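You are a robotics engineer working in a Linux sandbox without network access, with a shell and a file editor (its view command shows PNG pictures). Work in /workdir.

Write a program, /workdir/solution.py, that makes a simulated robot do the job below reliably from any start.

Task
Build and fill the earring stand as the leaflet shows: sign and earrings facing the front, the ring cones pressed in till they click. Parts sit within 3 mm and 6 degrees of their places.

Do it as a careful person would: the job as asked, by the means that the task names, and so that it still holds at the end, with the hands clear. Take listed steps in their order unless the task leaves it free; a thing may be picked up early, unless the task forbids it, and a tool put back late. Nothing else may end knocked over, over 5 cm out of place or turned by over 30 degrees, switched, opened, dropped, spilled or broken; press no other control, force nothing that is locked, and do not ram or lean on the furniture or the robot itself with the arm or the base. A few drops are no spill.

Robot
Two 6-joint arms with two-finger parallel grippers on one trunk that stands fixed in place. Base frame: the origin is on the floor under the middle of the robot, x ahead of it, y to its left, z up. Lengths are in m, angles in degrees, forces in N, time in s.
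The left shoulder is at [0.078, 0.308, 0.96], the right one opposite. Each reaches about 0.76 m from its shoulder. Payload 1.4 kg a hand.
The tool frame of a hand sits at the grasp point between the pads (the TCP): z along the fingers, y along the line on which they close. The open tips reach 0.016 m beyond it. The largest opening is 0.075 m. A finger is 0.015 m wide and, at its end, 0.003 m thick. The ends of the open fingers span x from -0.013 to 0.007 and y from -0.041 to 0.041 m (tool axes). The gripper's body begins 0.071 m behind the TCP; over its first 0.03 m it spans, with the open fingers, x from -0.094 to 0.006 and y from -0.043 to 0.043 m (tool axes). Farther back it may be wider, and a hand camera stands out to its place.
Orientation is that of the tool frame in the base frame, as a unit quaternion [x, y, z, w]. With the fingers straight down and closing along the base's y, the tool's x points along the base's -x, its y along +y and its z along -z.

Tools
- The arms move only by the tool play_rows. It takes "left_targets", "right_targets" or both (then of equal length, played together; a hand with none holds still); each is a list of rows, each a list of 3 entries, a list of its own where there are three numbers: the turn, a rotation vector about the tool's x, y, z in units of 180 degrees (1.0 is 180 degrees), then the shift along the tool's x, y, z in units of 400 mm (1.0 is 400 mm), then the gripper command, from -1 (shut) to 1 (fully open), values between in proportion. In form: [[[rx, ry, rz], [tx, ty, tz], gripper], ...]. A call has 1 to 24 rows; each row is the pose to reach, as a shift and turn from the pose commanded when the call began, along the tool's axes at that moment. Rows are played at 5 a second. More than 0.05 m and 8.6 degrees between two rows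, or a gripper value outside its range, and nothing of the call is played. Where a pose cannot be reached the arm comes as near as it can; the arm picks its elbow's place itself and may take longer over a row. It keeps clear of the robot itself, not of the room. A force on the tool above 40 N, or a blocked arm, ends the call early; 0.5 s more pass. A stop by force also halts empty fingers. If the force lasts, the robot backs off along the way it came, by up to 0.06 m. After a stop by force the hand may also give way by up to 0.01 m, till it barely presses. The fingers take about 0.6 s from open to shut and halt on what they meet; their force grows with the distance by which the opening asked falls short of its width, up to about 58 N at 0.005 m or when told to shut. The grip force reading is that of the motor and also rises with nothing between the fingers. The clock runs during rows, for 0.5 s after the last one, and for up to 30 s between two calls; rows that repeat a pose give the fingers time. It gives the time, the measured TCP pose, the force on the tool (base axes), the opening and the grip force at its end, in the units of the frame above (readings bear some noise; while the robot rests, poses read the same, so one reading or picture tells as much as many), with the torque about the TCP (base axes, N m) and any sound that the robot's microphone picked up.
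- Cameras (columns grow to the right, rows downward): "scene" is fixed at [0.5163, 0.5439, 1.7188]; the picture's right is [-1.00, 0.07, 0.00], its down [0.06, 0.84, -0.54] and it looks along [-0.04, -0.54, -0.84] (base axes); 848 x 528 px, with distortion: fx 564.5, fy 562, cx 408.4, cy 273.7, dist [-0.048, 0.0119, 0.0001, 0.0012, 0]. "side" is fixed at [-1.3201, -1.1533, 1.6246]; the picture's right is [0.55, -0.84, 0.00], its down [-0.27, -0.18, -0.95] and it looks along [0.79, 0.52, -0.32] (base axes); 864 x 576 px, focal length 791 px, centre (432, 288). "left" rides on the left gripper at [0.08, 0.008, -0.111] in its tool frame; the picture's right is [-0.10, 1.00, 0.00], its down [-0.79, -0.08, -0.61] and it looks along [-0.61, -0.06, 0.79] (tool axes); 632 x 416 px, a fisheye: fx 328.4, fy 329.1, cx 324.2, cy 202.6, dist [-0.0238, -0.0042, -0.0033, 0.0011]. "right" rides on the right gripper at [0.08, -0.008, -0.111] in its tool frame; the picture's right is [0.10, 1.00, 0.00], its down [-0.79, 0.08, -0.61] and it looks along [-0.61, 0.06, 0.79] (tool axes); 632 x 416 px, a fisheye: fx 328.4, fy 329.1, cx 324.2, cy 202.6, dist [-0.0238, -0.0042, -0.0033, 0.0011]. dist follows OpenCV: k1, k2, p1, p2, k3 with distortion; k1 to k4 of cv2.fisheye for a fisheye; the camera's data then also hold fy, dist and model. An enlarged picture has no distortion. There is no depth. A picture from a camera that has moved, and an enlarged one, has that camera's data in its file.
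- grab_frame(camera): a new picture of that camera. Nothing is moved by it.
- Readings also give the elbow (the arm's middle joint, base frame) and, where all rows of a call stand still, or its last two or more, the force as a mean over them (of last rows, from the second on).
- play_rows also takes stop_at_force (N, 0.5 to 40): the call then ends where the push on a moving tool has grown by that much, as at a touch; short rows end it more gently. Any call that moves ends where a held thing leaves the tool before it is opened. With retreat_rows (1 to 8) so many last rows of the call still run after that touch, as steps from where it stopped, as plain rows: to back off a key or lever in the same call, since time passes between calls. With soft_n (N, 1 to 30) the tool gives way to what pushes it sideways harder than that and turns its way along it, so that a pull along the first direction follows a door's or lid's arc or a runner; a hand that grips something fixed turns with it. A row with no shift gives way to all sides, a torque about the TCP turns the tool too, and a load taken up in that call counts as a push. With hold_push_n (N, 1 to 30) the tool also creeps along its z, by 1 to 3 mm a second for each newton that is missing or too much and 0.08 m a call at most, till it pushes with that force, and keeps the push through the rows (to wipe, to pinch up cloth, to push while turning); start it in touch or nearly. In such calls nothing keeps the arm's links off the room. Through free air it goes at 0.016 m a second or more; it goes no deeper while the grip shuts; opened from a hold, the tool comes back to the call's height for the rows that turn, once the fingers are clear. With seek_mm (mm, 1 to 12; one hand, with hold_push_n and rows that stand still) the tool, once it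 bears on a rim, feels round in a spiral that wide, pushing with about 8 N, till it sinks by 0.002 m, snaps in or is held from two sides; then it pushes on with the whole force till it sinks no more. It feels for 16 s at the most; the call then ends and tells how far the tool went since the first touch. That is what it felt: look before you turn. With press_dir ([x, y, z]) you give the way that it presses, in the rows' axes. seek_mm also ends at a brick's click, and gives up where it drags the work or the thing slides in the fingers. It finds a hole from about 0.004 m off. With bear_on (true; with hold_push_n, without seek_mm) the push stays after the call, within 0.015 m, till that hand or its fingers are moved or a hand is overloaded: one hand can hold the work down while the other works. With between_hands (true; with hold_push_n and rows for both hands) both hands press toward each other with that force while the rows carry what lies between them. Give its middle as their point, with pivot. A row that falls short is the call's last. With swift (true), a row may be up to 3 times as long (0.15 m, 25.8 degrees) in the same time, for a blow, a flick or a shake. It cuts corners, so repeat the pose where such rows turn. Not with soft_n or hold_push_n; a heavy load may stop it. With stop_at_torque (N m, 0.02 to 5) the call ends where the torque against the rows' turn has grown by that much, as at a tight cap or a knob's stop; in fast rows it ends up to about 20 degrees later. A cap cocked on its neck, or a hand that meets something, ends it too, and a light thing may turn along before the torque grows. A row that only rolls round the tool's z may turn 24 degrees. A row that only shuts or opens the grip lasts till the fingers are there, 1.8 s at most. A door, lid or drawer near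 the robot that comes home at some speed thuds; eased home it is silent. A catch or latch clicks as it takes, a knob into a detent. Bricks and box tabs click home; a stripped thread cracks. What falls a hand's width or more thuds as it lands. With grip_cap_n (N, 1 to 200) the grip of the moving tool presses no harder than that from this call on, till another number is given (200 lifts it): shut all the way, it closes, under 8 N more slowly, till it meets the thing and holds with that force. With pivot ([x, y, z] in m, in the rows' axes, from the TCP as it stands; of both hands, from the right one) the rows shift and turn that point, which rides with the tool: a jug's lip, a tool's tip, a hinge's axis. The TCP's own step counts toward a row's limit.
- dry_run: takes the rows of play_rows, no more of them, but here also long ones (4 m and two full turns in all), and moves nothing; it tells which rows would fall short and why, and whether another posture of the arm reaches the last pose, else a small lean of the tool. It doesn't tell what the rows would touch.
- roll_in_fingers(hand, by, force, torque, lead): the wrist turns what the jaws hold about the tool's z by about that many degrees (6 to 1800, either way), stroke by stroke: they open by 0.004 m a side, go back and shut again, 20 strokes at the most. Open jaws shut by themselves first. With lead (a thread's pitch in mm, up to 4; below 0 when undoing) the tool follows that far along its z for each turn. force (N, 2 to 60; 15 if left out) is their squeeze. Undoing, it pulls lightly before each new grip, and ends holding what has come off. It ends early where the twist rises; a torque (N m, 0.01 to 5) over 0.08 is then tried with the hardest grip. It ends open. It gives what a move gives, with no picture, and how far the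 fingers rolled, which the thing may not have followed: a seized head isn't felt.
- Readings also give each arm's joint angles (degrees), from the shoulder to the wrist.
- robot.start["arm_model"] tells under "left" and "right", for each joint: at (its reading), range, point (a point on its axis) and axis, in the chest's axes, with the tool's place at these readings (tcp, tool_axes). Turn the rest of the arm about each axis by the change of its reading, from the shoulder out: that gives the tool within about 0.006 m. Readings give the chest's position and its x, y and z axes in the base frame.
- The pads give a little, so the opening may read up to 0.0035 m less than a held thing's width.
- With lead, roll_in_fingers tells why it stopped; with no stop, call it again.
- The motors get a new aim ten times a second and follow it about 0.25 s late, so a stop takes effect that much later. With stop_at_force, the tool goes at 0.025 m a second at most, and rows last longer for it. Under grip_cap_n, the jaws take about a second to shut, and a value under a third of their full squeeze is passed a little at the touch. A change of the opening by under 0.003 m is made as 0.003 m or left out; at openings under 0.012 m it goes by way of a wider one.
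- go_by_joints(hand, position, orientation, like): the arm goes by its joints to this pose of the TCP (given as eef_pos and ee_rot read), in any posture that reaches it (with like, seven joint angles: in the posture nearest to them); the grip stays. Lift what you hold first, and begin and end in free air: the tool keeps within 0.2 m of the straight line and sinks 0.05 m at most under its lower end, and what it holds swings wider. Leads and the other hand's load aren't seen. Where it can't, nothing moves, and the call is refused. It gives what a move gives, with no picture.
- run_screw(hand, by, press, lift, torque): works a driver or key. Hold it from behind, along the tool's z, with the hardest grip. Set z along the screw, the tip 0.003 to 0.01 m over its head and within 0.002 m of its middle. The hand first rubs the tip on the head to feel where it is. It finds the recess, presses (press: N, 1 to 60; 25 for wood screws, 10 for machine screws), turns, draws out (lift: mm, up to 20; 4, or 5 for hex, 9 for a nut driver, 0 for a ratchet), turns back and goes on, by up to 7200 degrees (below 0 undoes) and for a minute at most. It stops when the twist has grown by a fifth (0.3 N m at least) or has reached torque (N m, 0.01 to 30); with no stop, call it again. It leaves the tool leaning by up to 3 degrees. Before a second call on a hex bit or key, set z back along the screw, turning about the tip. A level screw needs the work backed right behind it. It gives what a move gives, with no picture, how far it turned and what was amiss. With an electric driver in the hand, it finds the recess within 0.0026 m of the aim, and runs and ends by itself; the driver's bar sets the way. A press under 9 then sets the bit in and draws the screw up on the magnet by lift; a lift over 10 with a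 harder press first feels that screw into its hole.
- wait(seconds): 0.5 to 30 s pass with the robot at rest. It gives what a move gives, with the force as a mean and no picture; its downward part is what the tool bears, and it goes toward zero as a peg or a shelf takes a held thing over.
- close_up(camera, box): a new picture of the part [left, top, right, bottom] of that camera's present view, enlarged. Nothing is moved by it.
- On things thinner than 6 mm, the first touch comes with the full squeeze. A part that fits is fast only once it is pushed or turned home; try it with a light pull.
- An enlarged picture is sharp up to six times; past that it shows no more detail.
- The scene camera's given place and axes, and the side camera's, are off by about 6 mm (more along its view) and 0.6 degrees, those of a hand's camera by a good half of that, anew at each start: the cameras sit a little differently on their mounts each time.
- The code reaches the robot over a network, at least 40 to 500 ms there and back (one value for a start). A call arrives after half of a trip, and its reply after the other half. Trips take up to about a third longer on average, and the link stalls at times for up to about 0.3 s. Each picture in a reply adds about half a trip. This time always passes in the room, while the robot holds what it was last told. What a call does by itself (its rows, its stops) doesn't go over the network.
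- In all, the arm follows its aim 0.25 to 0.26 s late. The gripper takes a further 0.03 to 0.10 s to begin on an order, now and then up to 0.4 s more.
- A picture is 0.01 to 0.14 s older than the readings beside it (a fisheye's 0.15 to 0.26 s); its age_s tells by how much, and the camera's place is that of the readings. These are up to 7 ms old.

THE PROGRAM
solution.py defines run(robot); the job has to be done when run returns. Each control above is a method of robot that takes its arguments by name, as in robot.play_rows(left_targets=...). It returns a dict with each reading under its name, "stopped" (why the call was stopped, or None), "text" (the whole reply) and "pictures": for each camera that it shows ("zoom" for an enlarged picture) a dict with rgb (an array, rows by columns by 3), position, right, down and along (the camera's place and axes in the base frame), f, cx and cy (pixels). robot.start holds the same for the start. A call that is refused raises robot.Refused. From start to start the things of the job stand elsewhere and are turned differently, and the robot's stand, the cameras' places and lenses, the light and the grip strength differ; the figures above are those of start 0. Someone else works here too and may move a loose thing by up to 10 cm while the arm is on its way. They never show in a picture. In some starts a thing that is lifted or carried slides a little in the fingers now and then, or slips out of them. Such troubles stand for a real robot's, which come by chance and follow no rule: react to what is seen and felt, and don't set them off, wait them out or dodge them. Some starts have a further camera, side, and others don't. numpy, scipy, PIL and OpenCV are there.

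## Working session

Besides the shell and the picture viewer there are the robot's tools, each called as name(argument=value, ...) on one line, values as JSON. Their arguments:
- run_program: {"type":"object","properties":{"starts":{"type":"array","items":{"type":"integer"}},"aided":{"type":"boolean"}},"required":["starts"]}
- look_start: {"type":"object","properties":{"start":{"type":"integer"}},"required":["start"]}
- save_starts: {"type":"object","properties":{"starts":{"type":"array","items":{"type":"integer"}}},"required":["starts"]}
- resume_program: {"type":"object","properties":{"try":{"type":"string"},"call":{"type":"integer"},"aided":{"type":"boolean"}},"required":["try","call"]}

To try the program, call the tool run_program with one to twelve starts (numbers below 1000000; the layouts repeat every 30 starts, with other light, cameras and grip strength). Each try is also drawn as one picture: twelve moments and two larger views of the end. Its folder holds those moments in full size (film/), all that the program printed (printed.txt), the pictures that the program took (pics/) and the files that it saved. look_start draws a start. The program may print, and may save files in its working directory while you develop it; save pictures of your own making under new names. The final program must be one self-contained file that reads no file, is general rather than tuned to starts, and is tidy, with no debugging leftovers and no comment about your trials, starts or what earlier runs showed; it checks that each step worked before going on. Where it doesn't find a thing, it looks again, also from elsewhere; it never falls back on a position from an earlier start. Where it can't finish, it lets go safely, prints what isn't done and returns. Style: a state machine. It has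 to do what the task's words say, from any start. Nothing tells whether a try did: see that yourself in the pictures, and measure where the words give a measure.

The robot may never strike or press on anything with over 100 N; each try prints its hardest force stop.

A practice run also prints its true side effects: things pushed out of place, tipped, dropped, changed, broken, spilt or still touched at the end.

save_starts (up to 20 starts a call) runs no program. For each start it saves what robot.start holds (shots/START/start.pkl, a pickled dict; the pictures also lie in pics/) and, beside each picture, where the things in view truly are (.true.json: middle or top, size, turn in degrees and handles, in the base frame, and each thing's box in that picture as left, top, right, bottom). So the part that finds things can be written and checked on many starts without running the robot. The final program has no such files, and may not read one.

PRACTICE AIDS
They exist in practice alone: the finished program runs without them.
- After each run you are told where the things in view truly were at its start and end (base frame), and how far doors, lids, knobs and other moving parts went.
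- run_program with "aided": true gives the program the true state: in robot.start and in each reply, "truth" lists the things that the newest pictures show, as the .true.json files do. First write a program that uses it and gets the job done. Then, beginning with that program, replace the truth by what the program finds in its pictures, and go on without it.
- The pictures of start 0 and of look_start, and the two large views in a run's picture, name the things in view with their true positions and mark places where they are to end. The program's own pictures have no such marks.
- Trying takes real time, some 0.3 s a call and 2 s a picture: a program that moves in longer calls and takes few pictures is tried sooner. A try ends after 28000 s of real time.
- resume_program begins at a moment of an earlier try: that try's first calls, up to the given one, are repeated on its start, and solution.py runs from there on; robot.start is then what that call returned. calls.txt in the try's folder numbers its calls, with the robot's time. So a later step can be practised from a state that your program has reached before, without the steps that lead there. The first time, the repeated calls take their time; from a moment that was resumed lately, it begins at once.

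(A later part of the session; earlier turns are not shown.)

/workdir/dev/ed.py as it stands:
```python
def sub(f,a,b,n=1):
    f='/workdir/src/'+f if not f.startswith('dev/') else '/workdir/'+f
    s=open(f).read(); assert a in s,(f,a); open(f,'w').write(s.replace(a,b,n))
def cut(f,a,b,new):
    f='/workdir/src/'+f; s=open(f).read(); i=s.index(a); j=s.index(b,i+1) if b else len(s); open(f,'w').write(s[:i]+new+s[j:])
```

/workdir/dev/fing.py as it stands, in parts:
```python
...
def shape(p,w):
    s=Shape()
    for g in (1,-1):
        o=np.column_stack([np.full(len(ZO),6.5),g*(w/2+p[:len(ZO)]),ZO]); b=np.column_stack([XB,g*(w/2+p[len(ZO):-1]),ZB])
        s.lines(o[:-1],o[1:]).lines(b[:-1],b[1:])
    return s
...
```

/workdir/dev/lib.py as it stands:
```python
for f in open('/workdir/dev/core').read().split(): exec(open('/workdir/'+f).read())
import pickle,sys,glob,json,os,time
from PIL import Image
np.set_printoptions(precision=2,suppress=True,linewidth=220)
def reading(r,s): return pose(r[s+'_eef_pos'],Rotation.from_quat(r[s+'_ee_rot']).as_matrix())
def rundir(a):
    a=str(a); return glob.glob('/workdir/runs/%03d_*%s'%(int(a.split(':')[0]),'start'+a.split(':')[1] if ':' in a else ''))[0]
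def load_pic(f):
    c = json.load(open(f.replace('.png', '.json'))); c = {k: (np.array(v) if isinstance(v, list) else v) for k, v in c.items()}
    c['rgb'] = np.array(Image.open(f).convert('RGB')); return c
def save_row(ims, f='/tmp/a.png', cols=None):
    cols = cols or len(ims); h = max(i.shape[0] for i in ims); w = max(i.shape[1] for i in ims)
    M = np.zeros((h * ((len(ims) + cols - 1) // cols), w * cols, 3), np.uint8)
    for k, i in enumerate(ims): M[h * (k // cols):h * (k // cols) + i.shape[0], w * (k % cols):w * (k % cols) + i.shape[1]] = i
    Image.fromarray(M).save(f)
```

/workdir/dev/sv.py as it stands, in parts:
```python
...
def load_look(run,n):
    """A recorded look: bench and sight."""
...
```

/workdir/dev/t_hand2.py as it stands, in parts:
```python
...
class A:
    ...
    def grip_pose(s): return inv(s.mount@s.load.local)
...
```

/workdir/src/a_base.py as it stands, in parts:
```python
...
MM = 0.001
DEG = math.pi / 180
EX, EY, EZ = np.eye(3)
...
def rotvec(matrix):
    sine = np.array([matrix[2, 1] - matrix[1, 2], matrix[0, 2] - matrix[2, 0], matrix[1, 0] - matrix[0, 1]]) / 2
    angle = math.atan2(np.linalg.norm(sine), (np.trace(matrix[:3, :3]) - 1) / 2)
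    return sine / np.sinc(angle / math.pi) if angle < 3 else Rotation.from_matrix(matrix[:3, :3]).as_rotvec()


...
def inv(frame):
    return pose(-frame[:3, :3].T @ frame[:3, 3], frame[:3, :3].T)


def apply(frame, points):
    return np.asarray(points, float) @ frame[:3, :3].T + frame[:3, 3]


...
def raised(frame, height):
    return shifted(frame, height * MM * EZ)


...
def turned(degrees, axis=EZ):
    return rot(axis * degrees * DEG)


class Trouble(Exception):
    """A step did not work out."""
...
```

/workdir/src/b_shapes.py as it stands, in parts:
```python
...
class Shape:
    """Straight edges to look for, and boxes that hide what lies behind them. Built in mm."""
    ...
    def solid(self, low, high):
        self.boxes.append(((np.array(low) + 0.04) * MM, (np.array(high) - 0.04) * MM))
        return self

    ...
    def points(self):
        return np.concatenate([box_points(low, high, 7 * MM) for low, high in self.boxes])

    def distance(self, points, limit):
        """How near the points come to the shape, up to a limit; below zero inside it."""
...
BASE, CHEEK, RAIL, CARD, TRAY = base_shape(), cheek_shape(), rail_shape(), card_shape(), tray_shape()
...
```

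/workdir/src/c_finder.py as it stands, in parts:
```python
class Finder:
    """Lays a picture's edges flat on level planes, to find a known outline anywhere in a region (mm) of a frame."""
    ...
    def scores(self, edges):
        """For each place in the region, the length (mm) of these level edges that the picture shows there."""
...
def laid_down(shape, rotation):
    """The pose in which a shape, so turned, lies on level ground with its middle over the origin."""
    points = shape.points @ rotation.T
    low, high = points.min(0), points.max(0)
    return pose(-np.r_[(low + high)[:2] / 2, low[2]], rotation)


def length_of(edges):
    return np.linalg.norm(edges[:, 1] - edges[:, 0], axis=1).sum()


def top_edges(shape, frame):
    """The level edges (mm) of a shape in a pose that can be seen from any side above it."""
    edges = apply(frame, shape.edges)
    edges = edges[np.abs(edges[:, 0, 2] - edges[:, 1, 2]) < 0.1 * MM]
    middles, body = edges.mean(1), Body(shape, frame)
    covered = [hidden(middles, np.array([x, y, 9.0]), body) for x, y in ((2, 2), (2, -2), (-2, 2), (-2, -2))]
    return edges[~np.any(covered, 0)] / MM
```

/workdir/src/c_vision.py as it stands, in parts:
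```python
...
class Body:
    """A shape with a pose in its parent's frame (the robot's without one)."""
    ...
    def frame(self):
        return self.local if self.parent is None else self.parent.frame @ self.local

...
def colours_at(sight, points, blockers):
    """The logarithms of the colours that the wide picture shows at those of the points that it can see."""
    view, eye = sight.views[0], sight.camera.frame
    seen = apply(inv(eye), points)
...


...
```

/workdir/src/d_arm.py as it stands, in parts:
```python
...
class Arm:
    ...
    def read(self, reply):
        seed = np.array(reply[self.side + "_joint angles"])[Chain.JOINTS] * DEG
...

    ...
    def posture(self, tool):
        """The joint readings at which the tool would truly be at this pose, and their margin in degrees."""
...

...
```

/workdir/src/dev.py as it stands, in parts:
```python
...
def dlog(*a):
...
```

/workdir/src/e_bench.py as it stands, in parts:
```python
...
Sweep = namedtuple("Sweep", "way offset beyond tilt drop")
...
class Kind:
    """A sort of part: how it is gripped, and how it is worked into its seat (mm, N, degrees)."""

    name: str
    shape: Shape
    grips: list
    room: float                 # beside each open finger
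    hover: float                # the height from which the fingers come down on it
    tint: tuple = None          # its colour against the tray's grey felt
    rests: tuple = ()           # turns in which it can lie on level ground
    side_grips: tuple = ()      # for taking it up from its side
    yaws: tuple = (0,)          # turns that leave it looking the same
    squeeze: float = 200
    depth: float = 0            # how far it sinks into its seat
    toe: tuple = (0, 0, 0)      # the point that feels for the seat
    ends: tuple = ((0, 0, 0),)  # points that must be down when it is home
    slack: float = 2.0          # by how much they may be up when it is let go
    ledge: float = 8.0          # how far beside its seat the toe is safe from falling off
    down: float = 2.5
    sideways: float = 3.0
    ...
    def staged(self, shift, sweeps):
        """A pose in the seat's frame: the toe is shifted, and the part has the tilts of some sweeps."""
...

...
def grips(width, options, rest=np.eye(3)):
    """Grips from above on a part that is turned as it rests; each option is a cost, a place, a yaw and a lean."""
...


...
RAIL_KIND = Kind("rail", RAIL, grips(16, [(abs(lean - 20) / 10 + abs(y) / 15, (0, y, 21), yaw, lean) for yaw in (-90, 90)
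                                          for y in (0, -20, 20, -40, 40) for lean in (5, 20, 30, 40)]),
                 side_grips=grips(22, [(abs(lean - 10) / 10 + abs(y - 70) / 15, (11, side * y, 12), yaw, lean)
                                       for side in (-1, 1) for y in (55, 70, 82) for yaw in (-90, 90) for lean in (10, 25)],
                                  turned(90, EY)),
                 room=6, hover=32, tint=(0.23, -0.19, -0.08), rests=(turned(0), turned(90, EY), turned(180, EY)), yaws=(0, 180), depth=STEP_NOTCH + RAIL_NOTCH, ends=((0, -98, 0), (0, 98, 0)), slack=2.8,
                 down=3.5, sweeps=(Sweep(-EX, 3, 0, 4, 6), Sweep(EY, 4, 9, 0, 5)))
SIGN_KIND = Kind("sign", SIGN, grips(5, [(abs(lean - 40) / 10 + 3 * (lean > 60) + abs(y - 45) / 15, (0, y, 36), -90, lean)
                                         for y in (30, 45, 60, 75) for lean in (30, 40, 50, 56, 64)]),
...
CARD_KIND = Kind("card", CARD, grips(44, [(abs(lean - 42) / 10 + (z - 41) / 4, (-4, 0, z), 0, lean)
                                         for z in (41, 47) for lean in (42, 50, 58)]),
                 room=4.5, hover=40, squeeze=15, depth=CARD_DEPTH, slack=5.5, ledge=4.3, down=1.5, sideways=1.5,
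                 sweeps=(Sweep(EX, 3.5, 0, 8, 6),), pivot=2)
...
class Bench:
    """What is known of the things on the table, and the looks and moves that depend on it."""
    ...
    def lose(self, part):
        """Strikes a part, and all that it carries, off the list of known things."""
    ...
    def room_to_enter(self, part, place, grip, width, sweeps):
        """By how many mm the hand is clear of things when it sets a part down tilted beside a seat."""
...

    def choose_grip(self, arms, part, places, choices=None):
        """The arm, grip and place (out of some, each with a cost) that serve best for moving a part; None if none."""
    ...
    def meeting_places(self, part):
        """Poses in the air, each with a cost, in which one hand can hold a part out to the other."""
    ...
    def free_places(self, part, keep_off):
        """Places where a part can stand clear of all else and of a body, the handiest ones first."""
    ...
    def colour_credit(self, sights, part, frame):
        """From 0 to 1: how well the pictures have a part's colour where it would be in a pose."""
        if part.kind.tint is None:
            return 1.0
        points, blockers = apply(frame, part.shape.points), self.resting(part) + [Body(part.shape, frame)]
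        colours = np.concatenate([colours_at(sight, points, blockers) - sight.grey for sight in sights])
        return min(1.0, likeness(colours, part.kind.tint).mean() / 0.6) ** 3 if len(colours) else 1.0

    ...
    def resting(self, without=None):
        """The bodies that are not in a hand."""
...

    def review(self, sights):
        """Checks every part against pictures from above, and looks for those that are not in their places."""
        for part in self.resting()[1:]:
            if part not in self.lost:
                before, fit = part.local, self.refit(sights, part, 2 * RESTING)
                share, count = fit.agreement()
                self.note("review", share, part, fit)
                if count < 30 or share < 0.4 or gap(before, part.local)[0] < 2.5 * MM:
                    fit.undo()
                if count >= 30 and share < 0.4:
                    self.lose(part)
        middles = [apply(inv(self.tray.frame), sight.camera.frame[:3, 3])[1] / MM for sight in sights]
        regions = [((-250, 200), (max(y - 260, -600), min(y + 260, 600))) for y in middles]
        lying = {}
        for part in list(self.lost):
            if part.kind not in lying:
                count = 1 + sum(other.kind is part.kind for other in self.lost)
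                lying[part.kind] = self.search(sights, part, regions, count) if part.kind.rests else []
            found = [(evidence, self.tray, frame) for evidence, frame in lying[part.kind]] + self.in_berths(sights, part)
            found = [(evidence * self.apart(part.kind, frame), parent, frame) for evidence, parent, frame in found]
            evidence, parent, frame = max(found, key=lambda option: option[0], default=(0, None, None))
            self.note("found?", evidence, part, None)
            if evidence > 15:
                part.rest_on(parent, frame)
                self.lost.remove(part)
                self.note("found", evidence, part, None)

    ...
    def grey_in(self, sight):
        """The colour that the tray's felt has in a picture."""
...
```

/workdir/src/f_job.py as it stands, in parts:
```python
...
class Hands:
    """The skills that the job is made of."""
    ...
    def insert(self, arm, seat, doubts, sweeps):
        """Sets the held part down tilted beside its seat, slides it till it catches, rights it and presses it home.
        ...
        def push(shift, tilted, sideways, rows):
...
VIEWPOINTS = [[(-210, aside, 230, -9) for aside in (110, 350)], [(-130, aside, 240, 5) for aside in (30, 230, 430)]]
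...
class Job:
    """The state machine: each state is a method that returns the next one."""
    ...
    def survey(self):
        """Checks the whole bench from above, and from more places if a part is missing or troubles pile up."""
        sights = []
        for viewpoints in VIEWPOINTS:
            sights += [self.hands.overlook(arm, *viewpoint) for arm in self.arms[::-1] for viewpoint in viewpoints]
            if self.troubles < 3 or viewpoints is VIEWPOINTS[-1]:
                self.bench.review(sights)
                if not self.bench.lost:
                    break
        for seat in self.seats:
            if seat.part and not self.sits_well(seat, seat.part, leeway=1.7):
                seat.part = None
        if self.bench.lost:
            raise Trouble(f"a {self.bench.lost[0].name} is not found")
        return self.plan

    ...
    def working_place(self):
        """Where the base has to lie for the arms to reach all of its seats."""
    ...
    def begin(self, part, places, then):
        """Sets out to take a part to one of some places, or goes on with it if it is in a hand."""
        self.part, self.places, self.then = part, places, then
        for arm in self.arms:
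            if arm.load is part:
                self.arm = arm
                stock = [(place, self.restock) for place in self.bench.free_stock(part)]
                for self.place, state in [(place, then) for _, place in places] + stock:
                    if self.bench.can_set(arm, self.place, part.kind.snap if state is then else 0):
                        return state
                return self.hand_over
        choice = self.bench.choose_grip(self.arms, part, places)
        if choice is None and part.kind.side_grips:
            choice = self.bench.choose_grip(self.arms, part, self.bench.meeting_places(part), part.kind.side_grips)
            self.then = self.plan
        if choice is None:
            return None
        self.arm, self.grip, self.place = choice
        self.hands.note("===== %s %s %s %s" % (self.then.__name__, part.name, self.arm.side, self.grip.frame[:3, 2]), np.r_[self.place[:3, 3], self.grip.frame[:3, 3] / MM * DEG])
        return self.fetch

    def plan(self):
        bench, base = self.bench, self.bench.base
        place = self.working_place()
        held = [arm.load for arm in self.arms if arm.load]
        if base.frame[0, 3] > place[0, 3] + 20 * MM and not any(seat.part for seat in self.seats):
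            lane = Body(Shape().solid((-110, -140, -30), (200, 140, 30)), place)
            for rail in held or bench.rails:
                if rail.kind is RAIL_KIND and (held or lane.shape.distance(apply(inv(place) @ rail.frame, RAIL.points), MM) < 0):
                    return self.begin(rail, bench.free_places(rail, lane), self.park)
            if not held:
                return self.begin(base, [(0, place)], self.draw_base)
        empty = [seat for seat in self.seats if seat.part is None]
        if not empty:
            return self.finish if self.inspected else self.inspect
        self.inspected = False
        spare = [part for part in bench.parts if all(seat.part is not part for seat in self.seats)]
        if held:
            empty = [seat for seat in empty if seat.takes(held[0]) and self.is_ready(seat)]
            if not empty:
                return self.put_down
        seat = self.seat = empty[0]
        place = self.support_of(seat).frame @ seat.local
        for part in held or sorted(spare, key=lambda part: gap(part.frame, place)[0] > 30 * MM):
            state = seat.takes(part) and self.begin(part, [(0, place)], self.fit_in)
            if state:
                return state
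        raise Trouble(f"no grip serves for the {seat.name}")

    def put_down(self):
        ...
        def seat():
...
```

View /tmp/a.png

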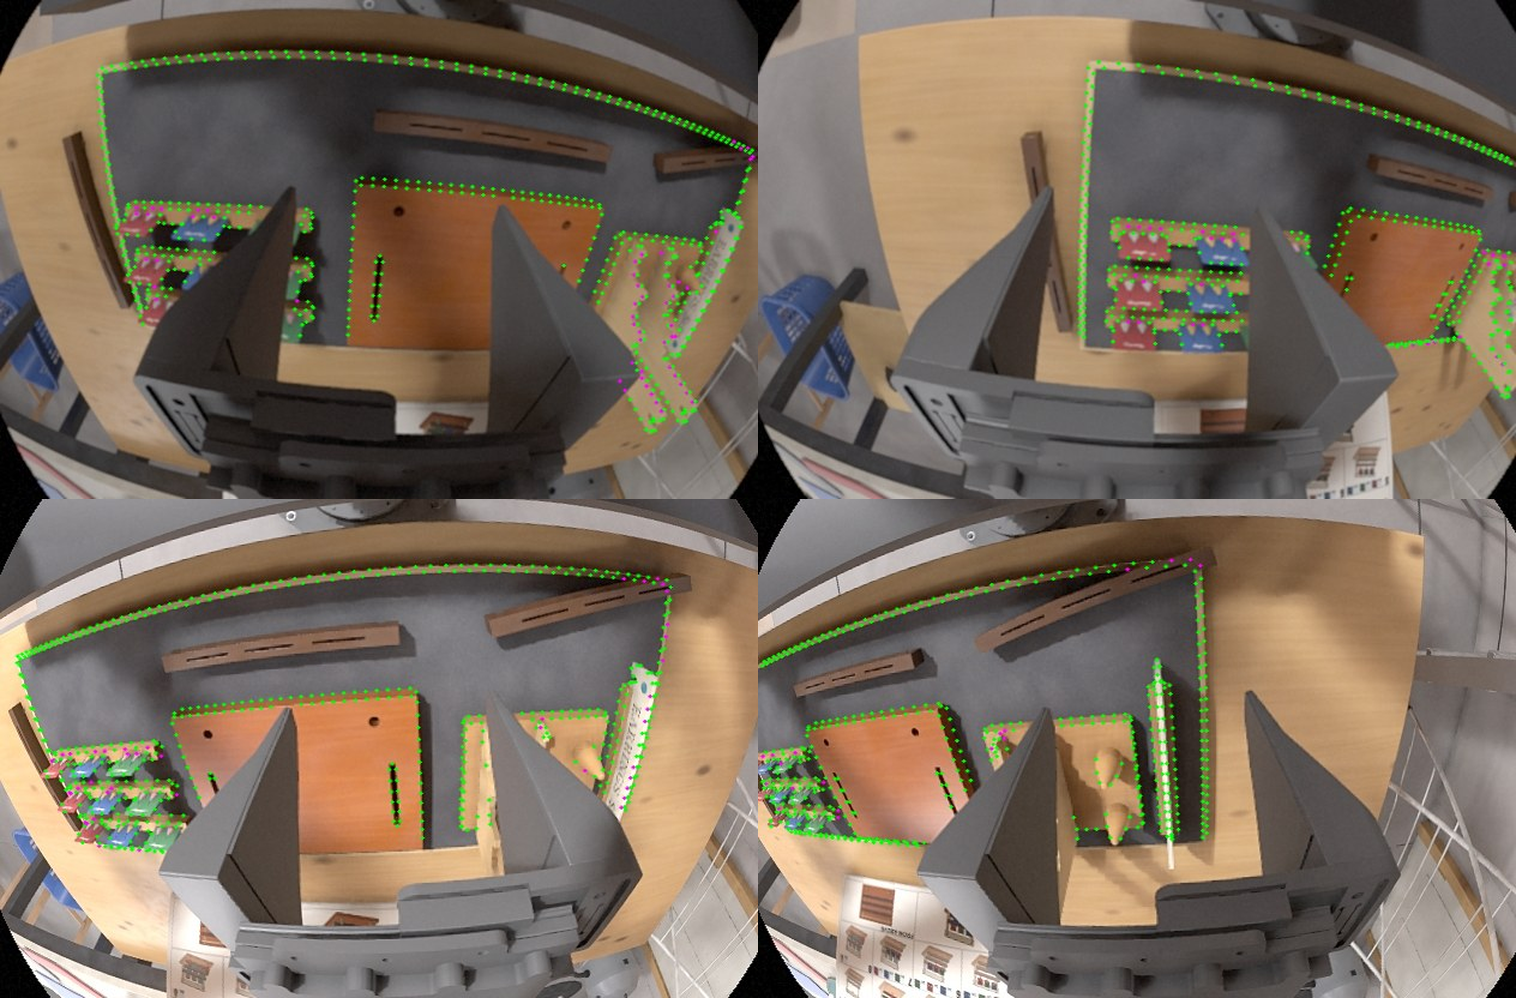

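```bash
cd /workdir; cat > dev/t_rank.py <<'EOF'
exec(open('/workdir/dev/sv.py').read())
import warnings; warnings.simplefilter('ignore')
Bench.note=lambda *a:None
def best(self, edges, yaws, count, ks):
    ways = edges[:, 1] - edges[:, 0]; L = np.linalg.norm(ways, axis=1, keepdims=True); long = L[:,0] > 100; u = (ways / L)[long]; e = edges[long]
    beyond = np.concatenate([np.stack([e[:,1] + 8*u, e[:,1] + 48*u], 1), np.stack([e[:,0] - 8*u, e[:,0] - 48*u], 1)])
    A = np.array([self.scores(edges @ turned(y).T) for y in yaws]); B = np.array([self.scores(beyond @ turned(y).T) for y in yaws])
    out = []
    for k in ks:
        T = A - k * np.maximum(B, 0); score = T.max(0); choice = np.array(yaws)[T.argmax(0)]; found = []
        for _ in range(count):
            cell = np.unravel_index(score.argmax(), score.shape)
            found.append((score[cell] / length_of(edges), self.grid[cell], choice[cell]))
            offset = (self.grid - self.grid[cell]) @ turned(choice[cell])[:2, :2]
            score[(np.abs(offset) < np.abs(edges[..., :2]).max((0, 1)) / 2 + 4).all(2)] = -np.inf
        out.append(found)
    return out
KS=(0,1.5,3)
for d in sorted(glob.glob('/workdir/runs/%03d_start*'%int(sys.argv[1]))):
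    run='%d:%s'%(int(sys.argv[1]),d.split('start')[1])
    b,_=load_look(run,3); sights=[load_look(run,n)[1] for n in (3,4,5,6)]; sights=[s._replace(grey=b.grey_in(s)) for s in sights]
    log=pickle.load(open(d+'/log.pkl','rb')); tr=log[0][2]['truth']; sg=[t for t in tr if 'sign' in t['name']][0]
    T=[((np.array(t['centre'])-sg['centre'])*1000+(-2,355,25),t['yaw']) for t in tr if 'rail' in t['name']]
    R=[[[] for t in T] for k in KS]
    for s in sights:
        y=apply(inv(b.tray.frame), s.camera.frame[:3, 3])[1] / MM
        f=Finder(s,b.tray.frame,((-250, 200), (max(y - 260, -600), min(y + 260, 600))),b.resting(b.rails[0]),RAIL_KIND.tint)
        for i,found in enumerate(best(f,top_edges(RAIL,laid_down(RAIL,np.eye(3))),list(range(0,180,2)),9,KS)):
            for j,(c,yaw) in enumerate(T):
                R[i][j]+= [(r+1,sc) for r,(sc,p,a) in enumerate(found) if np.linalg.norm(p-c[:2])<22 and abs((a+90-yaw+90)%180-90)<6][:1]
    print(run,' || '.join(' '.join('%d(%.2f)x%d'%(*min(r),sum(k<=4 and sc>.12 for k,sc in r)) if r else '--' for r in Rk) for Rk in R),flush=True)
EOF
(OMP_NUM_THREADS=1 python dev/t_rank.py 28 > /tmp/r28.txt 2>&1 &) ; OMP_NUM_THREADS=1 python dev/t_rank.py 29; sleep 5; cat /tmp/r28.txt
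```

```text
29:120 1(0.55)x2 1(0.57)x2 1(0.57)x2 || 1(0.55)x2 1(0.57)x2 1(0.57)x2 || 1(0.55)x2 1(0.57)x2 1(0.57)x2
29:121 2(0.48)x2 1(0.58)x2 1(0.55)x2 || 2(0.48)x2 1(0.58)x2 1(0.55)x2 || 2(0.48)x2 1(0.58)x2 1(0.55)x2
29:122 1(0.53)x2 1(0.45)x2 1(0.41)x2 || 1(0.53)x2 1(0.44)x2 1(0.41)x2 || 1(0.53)x2 1(0.44)x2 1(0.41)x2
29:123 1(0.57)x2 1(0.60)x2 1(0.46)x2 || 1(0.57)x2 1(0.60)x2 1(0.46)x2 || 1(0.57)x2 1(0.60)x2 1(0.46)x2
29:124 1(0.42)x1 1(0.54)x2 2(0.46)x1 || 1(0.41)x2 1(0.54)x2 1(0.46)x2 || 1(0.39)x2 1(0.54)x2 1(0.46)x2
29:125 1(0.56)x2 1(0.51)x2 1(0.51)x2 || 1(0.56)x2 1(0.51)x2 1(0.51)x2 || 1(0.56)x2 1(0.51)x2 1(0.51)x2
29:126 1(0.40)x2 1(0.57)x2 1(0.40)x2 || 1(0.40)x2 1(0.57)x2 1(0.40)x2 || 1(0.40)x2 1(0.57)x2 1(0.40)x2
29:127 2(0.21)x1 1(0.49)x2 1(0.41)x2 || 2(0.21)x1 1(0.49)x2 1(0.41)x2 || 2(0.21)x1 1(0.49)x2 1(0.41)x2
29:128 1(0.54)x2 1(0.58)x2 1(0.48)x2 || 1(0.54)x2 1(0.58)x2 1(0.48)x2 || 1(0.54)x2 1(0.58)x2 1(0.48)x2
29:129 1(0.54)x2 1(0.57)x2 6(0.26)x0 || 1(0.53)x2 1(0.57)x2 3(0.26)x1 || 1(0.53)x2 1(0.57)x2 3(0.26)x1
29:130 1(0.30)x1 1(0.54)x2 1(0.54)x2 || 1(0.29)x1 1(0.54)x2 1(0.54)x2 || 1(0.29)x1 1(0.54)x2 1(0.54)x2
29:131 1(0.44)x2 1(0.54)x2 1(0.49)x2 || 1(0.43)x2 1(0.54)x2 1(0.49)x2 || 1(0.42)x2 1(0.54)x2 1(0.49)x2
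28:102 1(0.53)x2 1(0.59)x2 1(0.55)x2 || 1(0.53)x2 1(0.59)x2 1(0.55)x2 || 1(0.53)x2 1(0.58)x2 1(0.55)x2
28:107 2(0.43)x2 1(0.59)x2 1(0.53)x2 || 2(0.21)x2 1(0.59)x2 1(0.53)x2 || 2(0.21)x2 1(0.58)x2 1(0.53)x2
28:118 1(0.47)x2 1(0.48)x3 1(0.36)x2 || 1(0.46)x2 1(0.48)x3 1(0.36)x2 || 1(0.46)x2 1(0.48)x3 1(0.36)x2
28:61 2(0.44)x2 1(0.61)x2 1(0.53)x2 || 2(0.44)x2 1(0.61)x2 1(0.53)x2 || 3(0.43)x2 1(0.60)x2 1(0.53)x2
28:67 2(0.29)x1 1(0.54)x2 1(0.43)x2 || 1(0.29)x1 1(0.54)x2 1(0.43)x2 || 2(0.28)x1 1(0.54)x2 1(0.43)x2
28:70 2(0.30)x1 1(0.48)x2 1(0.53)x2 || 1(0.29)x2 1(0.48)x2 1(0.53)x2 || 1(0.29)x2 1(0.48)x2 1(0.53)x2
28:80 1(0.56)x2 1(0.51)x2 1(0.33)x1 || 1(0.56)x2 1(0.51)x2 1(0.33)x1 || 1(0.56)x2 1(0.50)x2 1(0.33)x1
28:81 1(0.54)x2 1(0.56)x2 1(0.21)x1 || 1(0.53)x2 1(0.56)x2 1(0.21)x1 || 1(0.52)x2 1(0.56)x2 1(0.21)x1
28:92 1(0.56)x2 1(0.45)x2 1(0.41)x2 || 1(0.56)x2 1(0.45)x2 1(0.41)x2 || 1(0.56)x2 1(0.45)x2 1(0.41)x2
28:94 1(0.46)x1 1(0.54)x2 1(0.45)x2 || 1(0.43)x2 1(0.54)x2 1(0.45)x2 || 1(0.41)x2 1(0.54)x2 1(0.45)x2
28:95 1(0.58)x2 1(0.53)x2 1(0.52)x2 || 1(0.58)x2 1(0.53)x2 1(0.52)x2 || 1(0.58)x2 1(0.53)x2 1(0.52)x2
28:96 1(0.39)x2 1(0.58)x2 1(0.40)x2 || 1(0.39)x2 1(0.58)x2 1(0.40)x2 || 1(0.39)x2 1(0.58)x2 1(0.40)x2
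```

```bash
cd /workdir; cat > /tmp/e.py <<'EOF'
exec(open('/workdir/dev/ed.py').read())
sub('e_bench.py','''        points, blockers = apply(frame, part.shape.points), self.resting(part) + [Body(part.shape, frame)]
        colours = np.concatenate([colours_at(sight, points, blockers) - sight.grey for sight in sights])
''','''        core = apply(frame, (part.shape.points[::3] + np.mean(part.shape.bounds, 0)) / 2)
        colours = np.concatenate([colours_at(sight, core, self.resting(part)) - sight.grey for sight in sights])
''')
sub('e_bench.py','''    def review(self, sights):
''','''    def review(self, sights, enough):
''')
sub('e_bench.py','''            if evidence > 15:
''','''            if evidence > enough:
''')
sub('f_job.py','''        for viewpoints in VIEWPOINTS:
''','''        for viewpoints, enough in zip(VIEWPOINTS, (55, 15)):
''')
sub('f_job.py','''self.bench.review(sights)''','''self.bench.review(sights, enough)''')
sub('f_job.py','''        if choice is None and part.kind.side_grips:
            choice = self.bench.choose_grip(self.arms, part, self.bench.meeting_places(part), part.kind.side_grips)
''','''        if choice is None and part.kind is RAIL_KIND:
            choice = self.bench.choose_grip(self.arms, part, self.bench.meeting_places(part), SIDE_GRIPS + part.kind.grips)
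''')
sub('f_job.py','''        raise Trouble(f"no grip serves for the {seat.name}")
''','''        for part in filter(seat.takes, spare):
            bench.lose(part)
        raise Trouble(f"no grip serves for the {seat.name}")
''')
sub('e_bench.py','''                 side_grips=grips(22, [(abs(lean - 10) / 10 + abs(y - 70) / 15, (11, side * y, 12), yaw, lean)
                                       for side in (-1, 1) for y in (55, 70, 82) for yaw in (-90, 90) for lean in (10, 25)],
                                  turned(90, EY)),
''','')
sub('e_bench.py','''SIGN_KIND = Kind(''','''SIDE_GRIPS = grips(22, [(abs(lean - 10) / 10 + abs(y - 70) / 15, (11, side * y, 12), yaw, lean) for side in (-1, 1)
                        for y in (55, 70, 82) for yaw in (-90, 90) for lean in (10, 25)], turned(90, EY))
SIGN_KIND = Kind(''')
sub('e_bench.py','''    side_grips: tuple = ()      # for taking it up from its side
''','')
EOF
python /tmp/e.py; grep -n "side_grips" dev/*.py | cut -c1-120; cat dev/mk.sh
(OMP_NUM_THREADS=1 python dev/t_surveys.py 28 > /tmp/r28.txt 2>&1 &) ; OMP_NUM_THREADS=1 python dev/t_surveys.py 29; sleep 15; cat /tmp/r28.txt
```

```text
#!/bin/bash
# usage: mk.sh part... ; concatenates into solution.py
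cd /workdir; cat "$@" > solution.py; python3 -m py_compile solution.py && python3 -m pyflakes solution.py 2>/dev/null; echo built $(wc -l < solution.py)
29:120 true [103. 122. 107.] false 0  13s
29:121 true [ 94. 123. 100.] false 0  13s
29:122 true [ 95. 105.  86.] false 0  13s
29:123 true [103. 132.  95.] false 0  13s
29:124 true [ 62. 112.  91.] false 35 [-236. -225.   10.] 14s
29:125 true [ 92. 108.  94.] false 0  14s
29:126 true [ 67. 116.  86.] false 0  13s
29:127 true [ 28. 110.  73.] false 0  13s
29:128 true [ 96. 121.  98.] false 0  14s
29:129 true [ 91. 129.   0.] false 37 [-211.  -46.    9.] 14s
29:130 true [ 91. 110.  96.] false 0  14s
29:131 true [ 70. 107.  85.] false 0  14s
28:102 true [ 86. 124. 102.] false 0  13s
28:107 true [110. 128. 100.] false 0  13s
28:118 true [ 74. 104.  87.] false 0  13s
28:61 true [102. 128. 102.] false 0  13s
28:67 true [ 34. 120.  82.] false 0  14s
28:70 true [ 98. 109. 100.] false 0  14s
28:80 true [102. 100.  55.] false 0  13s
28:81 true [101. 119.  50.] false 0  13s
28:92 true [ 97. 107.  87.] false 0  13s
28:94 true [ 67. 125. 104.] false 37 [-236.   25.    2.] 14s
28:95 true [103. 115. 100.] false 0  13s
28:96 true [ 75. 130.  96.] false 0  14s
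```

```bash
cd /workdir; cat > /tmp/e.py <<'EOF'
exec(open('/workdir/dev/ed.py').read())
cut('f_job.py','    def plan(self):','        empty = [seat for seat in self.seats if seat.part is None]\n        if not empty:\n            return self.finish','''    def bring_base(self):
        """Clears the base's way of rails, then draws it to where the arms can work on it."""
        bench, place = self.bench, self.working_place()
        lane = Body(Shape().solid((-110, -140, -30), (200, 140, 30)), place)
        held = [arm.load for arm in self.arms if arm.load]
        rails = [rail for rail in bench.rails if lane.shape.distance(apply(inv(place) @ rail.frame, RAIL.points), MM) < 0]
        for rail in held or rails:
            state = self.begin(rail, bench.free_places(rail, lane), self.park)
            if state:
                return state
        state = not rails and self.begin(bench.base, [(0, place)], self.draw_base)
        if not state:
            raise Trouble("the base cannot be drawn nearer")
        return state

    def plan(self):
        bench = self.bench
        held = [arm.load for arm in self.arms if arm.load]
        if bench.base.frame[0, 3] > self.working_place()[0, 3] + 20 * MM and not any(seat.part for seat in self.seats):
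            return self.bring_base
''')
EOF
python /tmp/e.py; sed -n '/def bring_base/,/def put_down/p' src/f_job.py | tail -26
cat > dev/e16.py <<'EOF'
Job.PATIENCE=5
_review=Bench.review; NREV=[0]
def review(self,sights,enough):
    NREV[0]+=1
    if NREV[0]==1: return
    t=time.process_time(); _review(self,sights,enough); dlog('review time %.0f'%(time.process_time()-t))
Bench.review=review
VAR=[('A',EX,8,1.5),('B',-EX,8,1.5),('C',EX,8,2.5),('D',-EX,8,2.5),('E',EX,12,2.0)]; DONE={}
_seat_load=Hands.seat_load
def seat_load(self,arm,seat,doubts):
    part=arm.load; kind=part.kind
    if kind is CARD_KIND and doubts:
        if part not in DONE: k=len(DONE)%len(VAR); DONE[part]=VAR[k:]+VAR[:k]
        todo=DONE[part]
        while todo:
            name,way,tilt,down=todo.pop(0); sweeps=(Sweep(way,3.5,0,tilt,6),)
            room=self.bench.room_to_enter(part,seat(),arm.grip_pose(),arm.width,sweeps)
            margin=arm.posture(seat()@kind.staged(kind.offset(sweeps),sweeps)@arm.grip_pose())[1]
            if room<2 or margin<2: dlog('VARIANT',name,'skipped',round(room),round(margin)); continue
            kind.down=down; before=arm.grip_pose()
            try: ok=self.insert(arm,seat,doubts,sweeps)
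            finally: kind.down=1.5
            dlog('VARIANT',name,ok,round(room),round(margin),(rotvec(inv(before)@arm.grip_pose())/DEG).round(1))
            if ok and not todo: return
            for z in (0,6,kind.depth+8): arm.push(raised(seat(),z),arm.grip_pose()[:3,3],2.5*EZ,4)
    _seat_load(self,arm,seat,doubts)
Hands.seat_load=seat_load
def experiment(robot):
    job=Job(robot); job.run(); dlog('END',[s.name for s in job.seats if not s.part]); dlog([c.colour for c in job.bench.cards])
EOF
dev/mk.sh $(cat dev/core) src/dev.py dev/e16.py; cp -r src old/src_030
```

```text
    def plan(self):
        bench = self.bench
        held = [arm.load for arm in self.arms if arm.load]
        if bench.base.frame[0, 3] > self.working_place()[0, 3] + 20 * MM and not any(seat.part for seat in self.seats):
            return self.bring_base
        empty = [seat for seat in self.seats if seat.part is None]
        if not empty:
            return self.finish if self.inspected else self.inspect
        self.inspected = False
        spare = [part for part in bench.parts if all(seat.part is not part for seat in self.seats)]
        if held:
            empty = [seat for seat in empty if seat.takes(held[0]) and self.is_ready(seat)]
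            if not empty:
                return self.put_down
        seat = self.seat = empty[0]
        place = self.support_of(seat).frame @ seat.local
        for part in held or sorted(spare, key=lambda part: gap(part.frame, place)[0] > 30 * MM):
            state = seat.takes(part) and self.begin(part, [(0, place)], self.fit_in)
            if state:
                return state
        for part in filter(seat.takes, spare):
            bench.lose(part)
        raise Trouble(f"no grip serves for the {seat.name}")

    def put_down(self):
built 2092
```

```bash
cd /workdir; cat > /tmp/e.py <<'EOF'
exec(open('/workdir/dev/ed.py').read())
sub('f_job.py','''        if bench.base.frame[0, 3] > self.working_place()[0, 3] + 20 * MM and not any(seat.part for seat in self.seats):
            return self.bring_base
''','''        begun = any(seat.part for seat in self.seats) or any(part.kind is not RAIL_KIND for part in held)
        if not begun and bench.base.frame[0, 3] > self.working_place()[0, 3] + 20 * MM:
            return self.bring_base
''')
EOF
python /tmp/e.py; dev/mk.sh $(cat dev/core) src/dev.py dev/e16.py; rm -rf old/src_030; cp -r src old/src_030
```

```text
built 2093
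```

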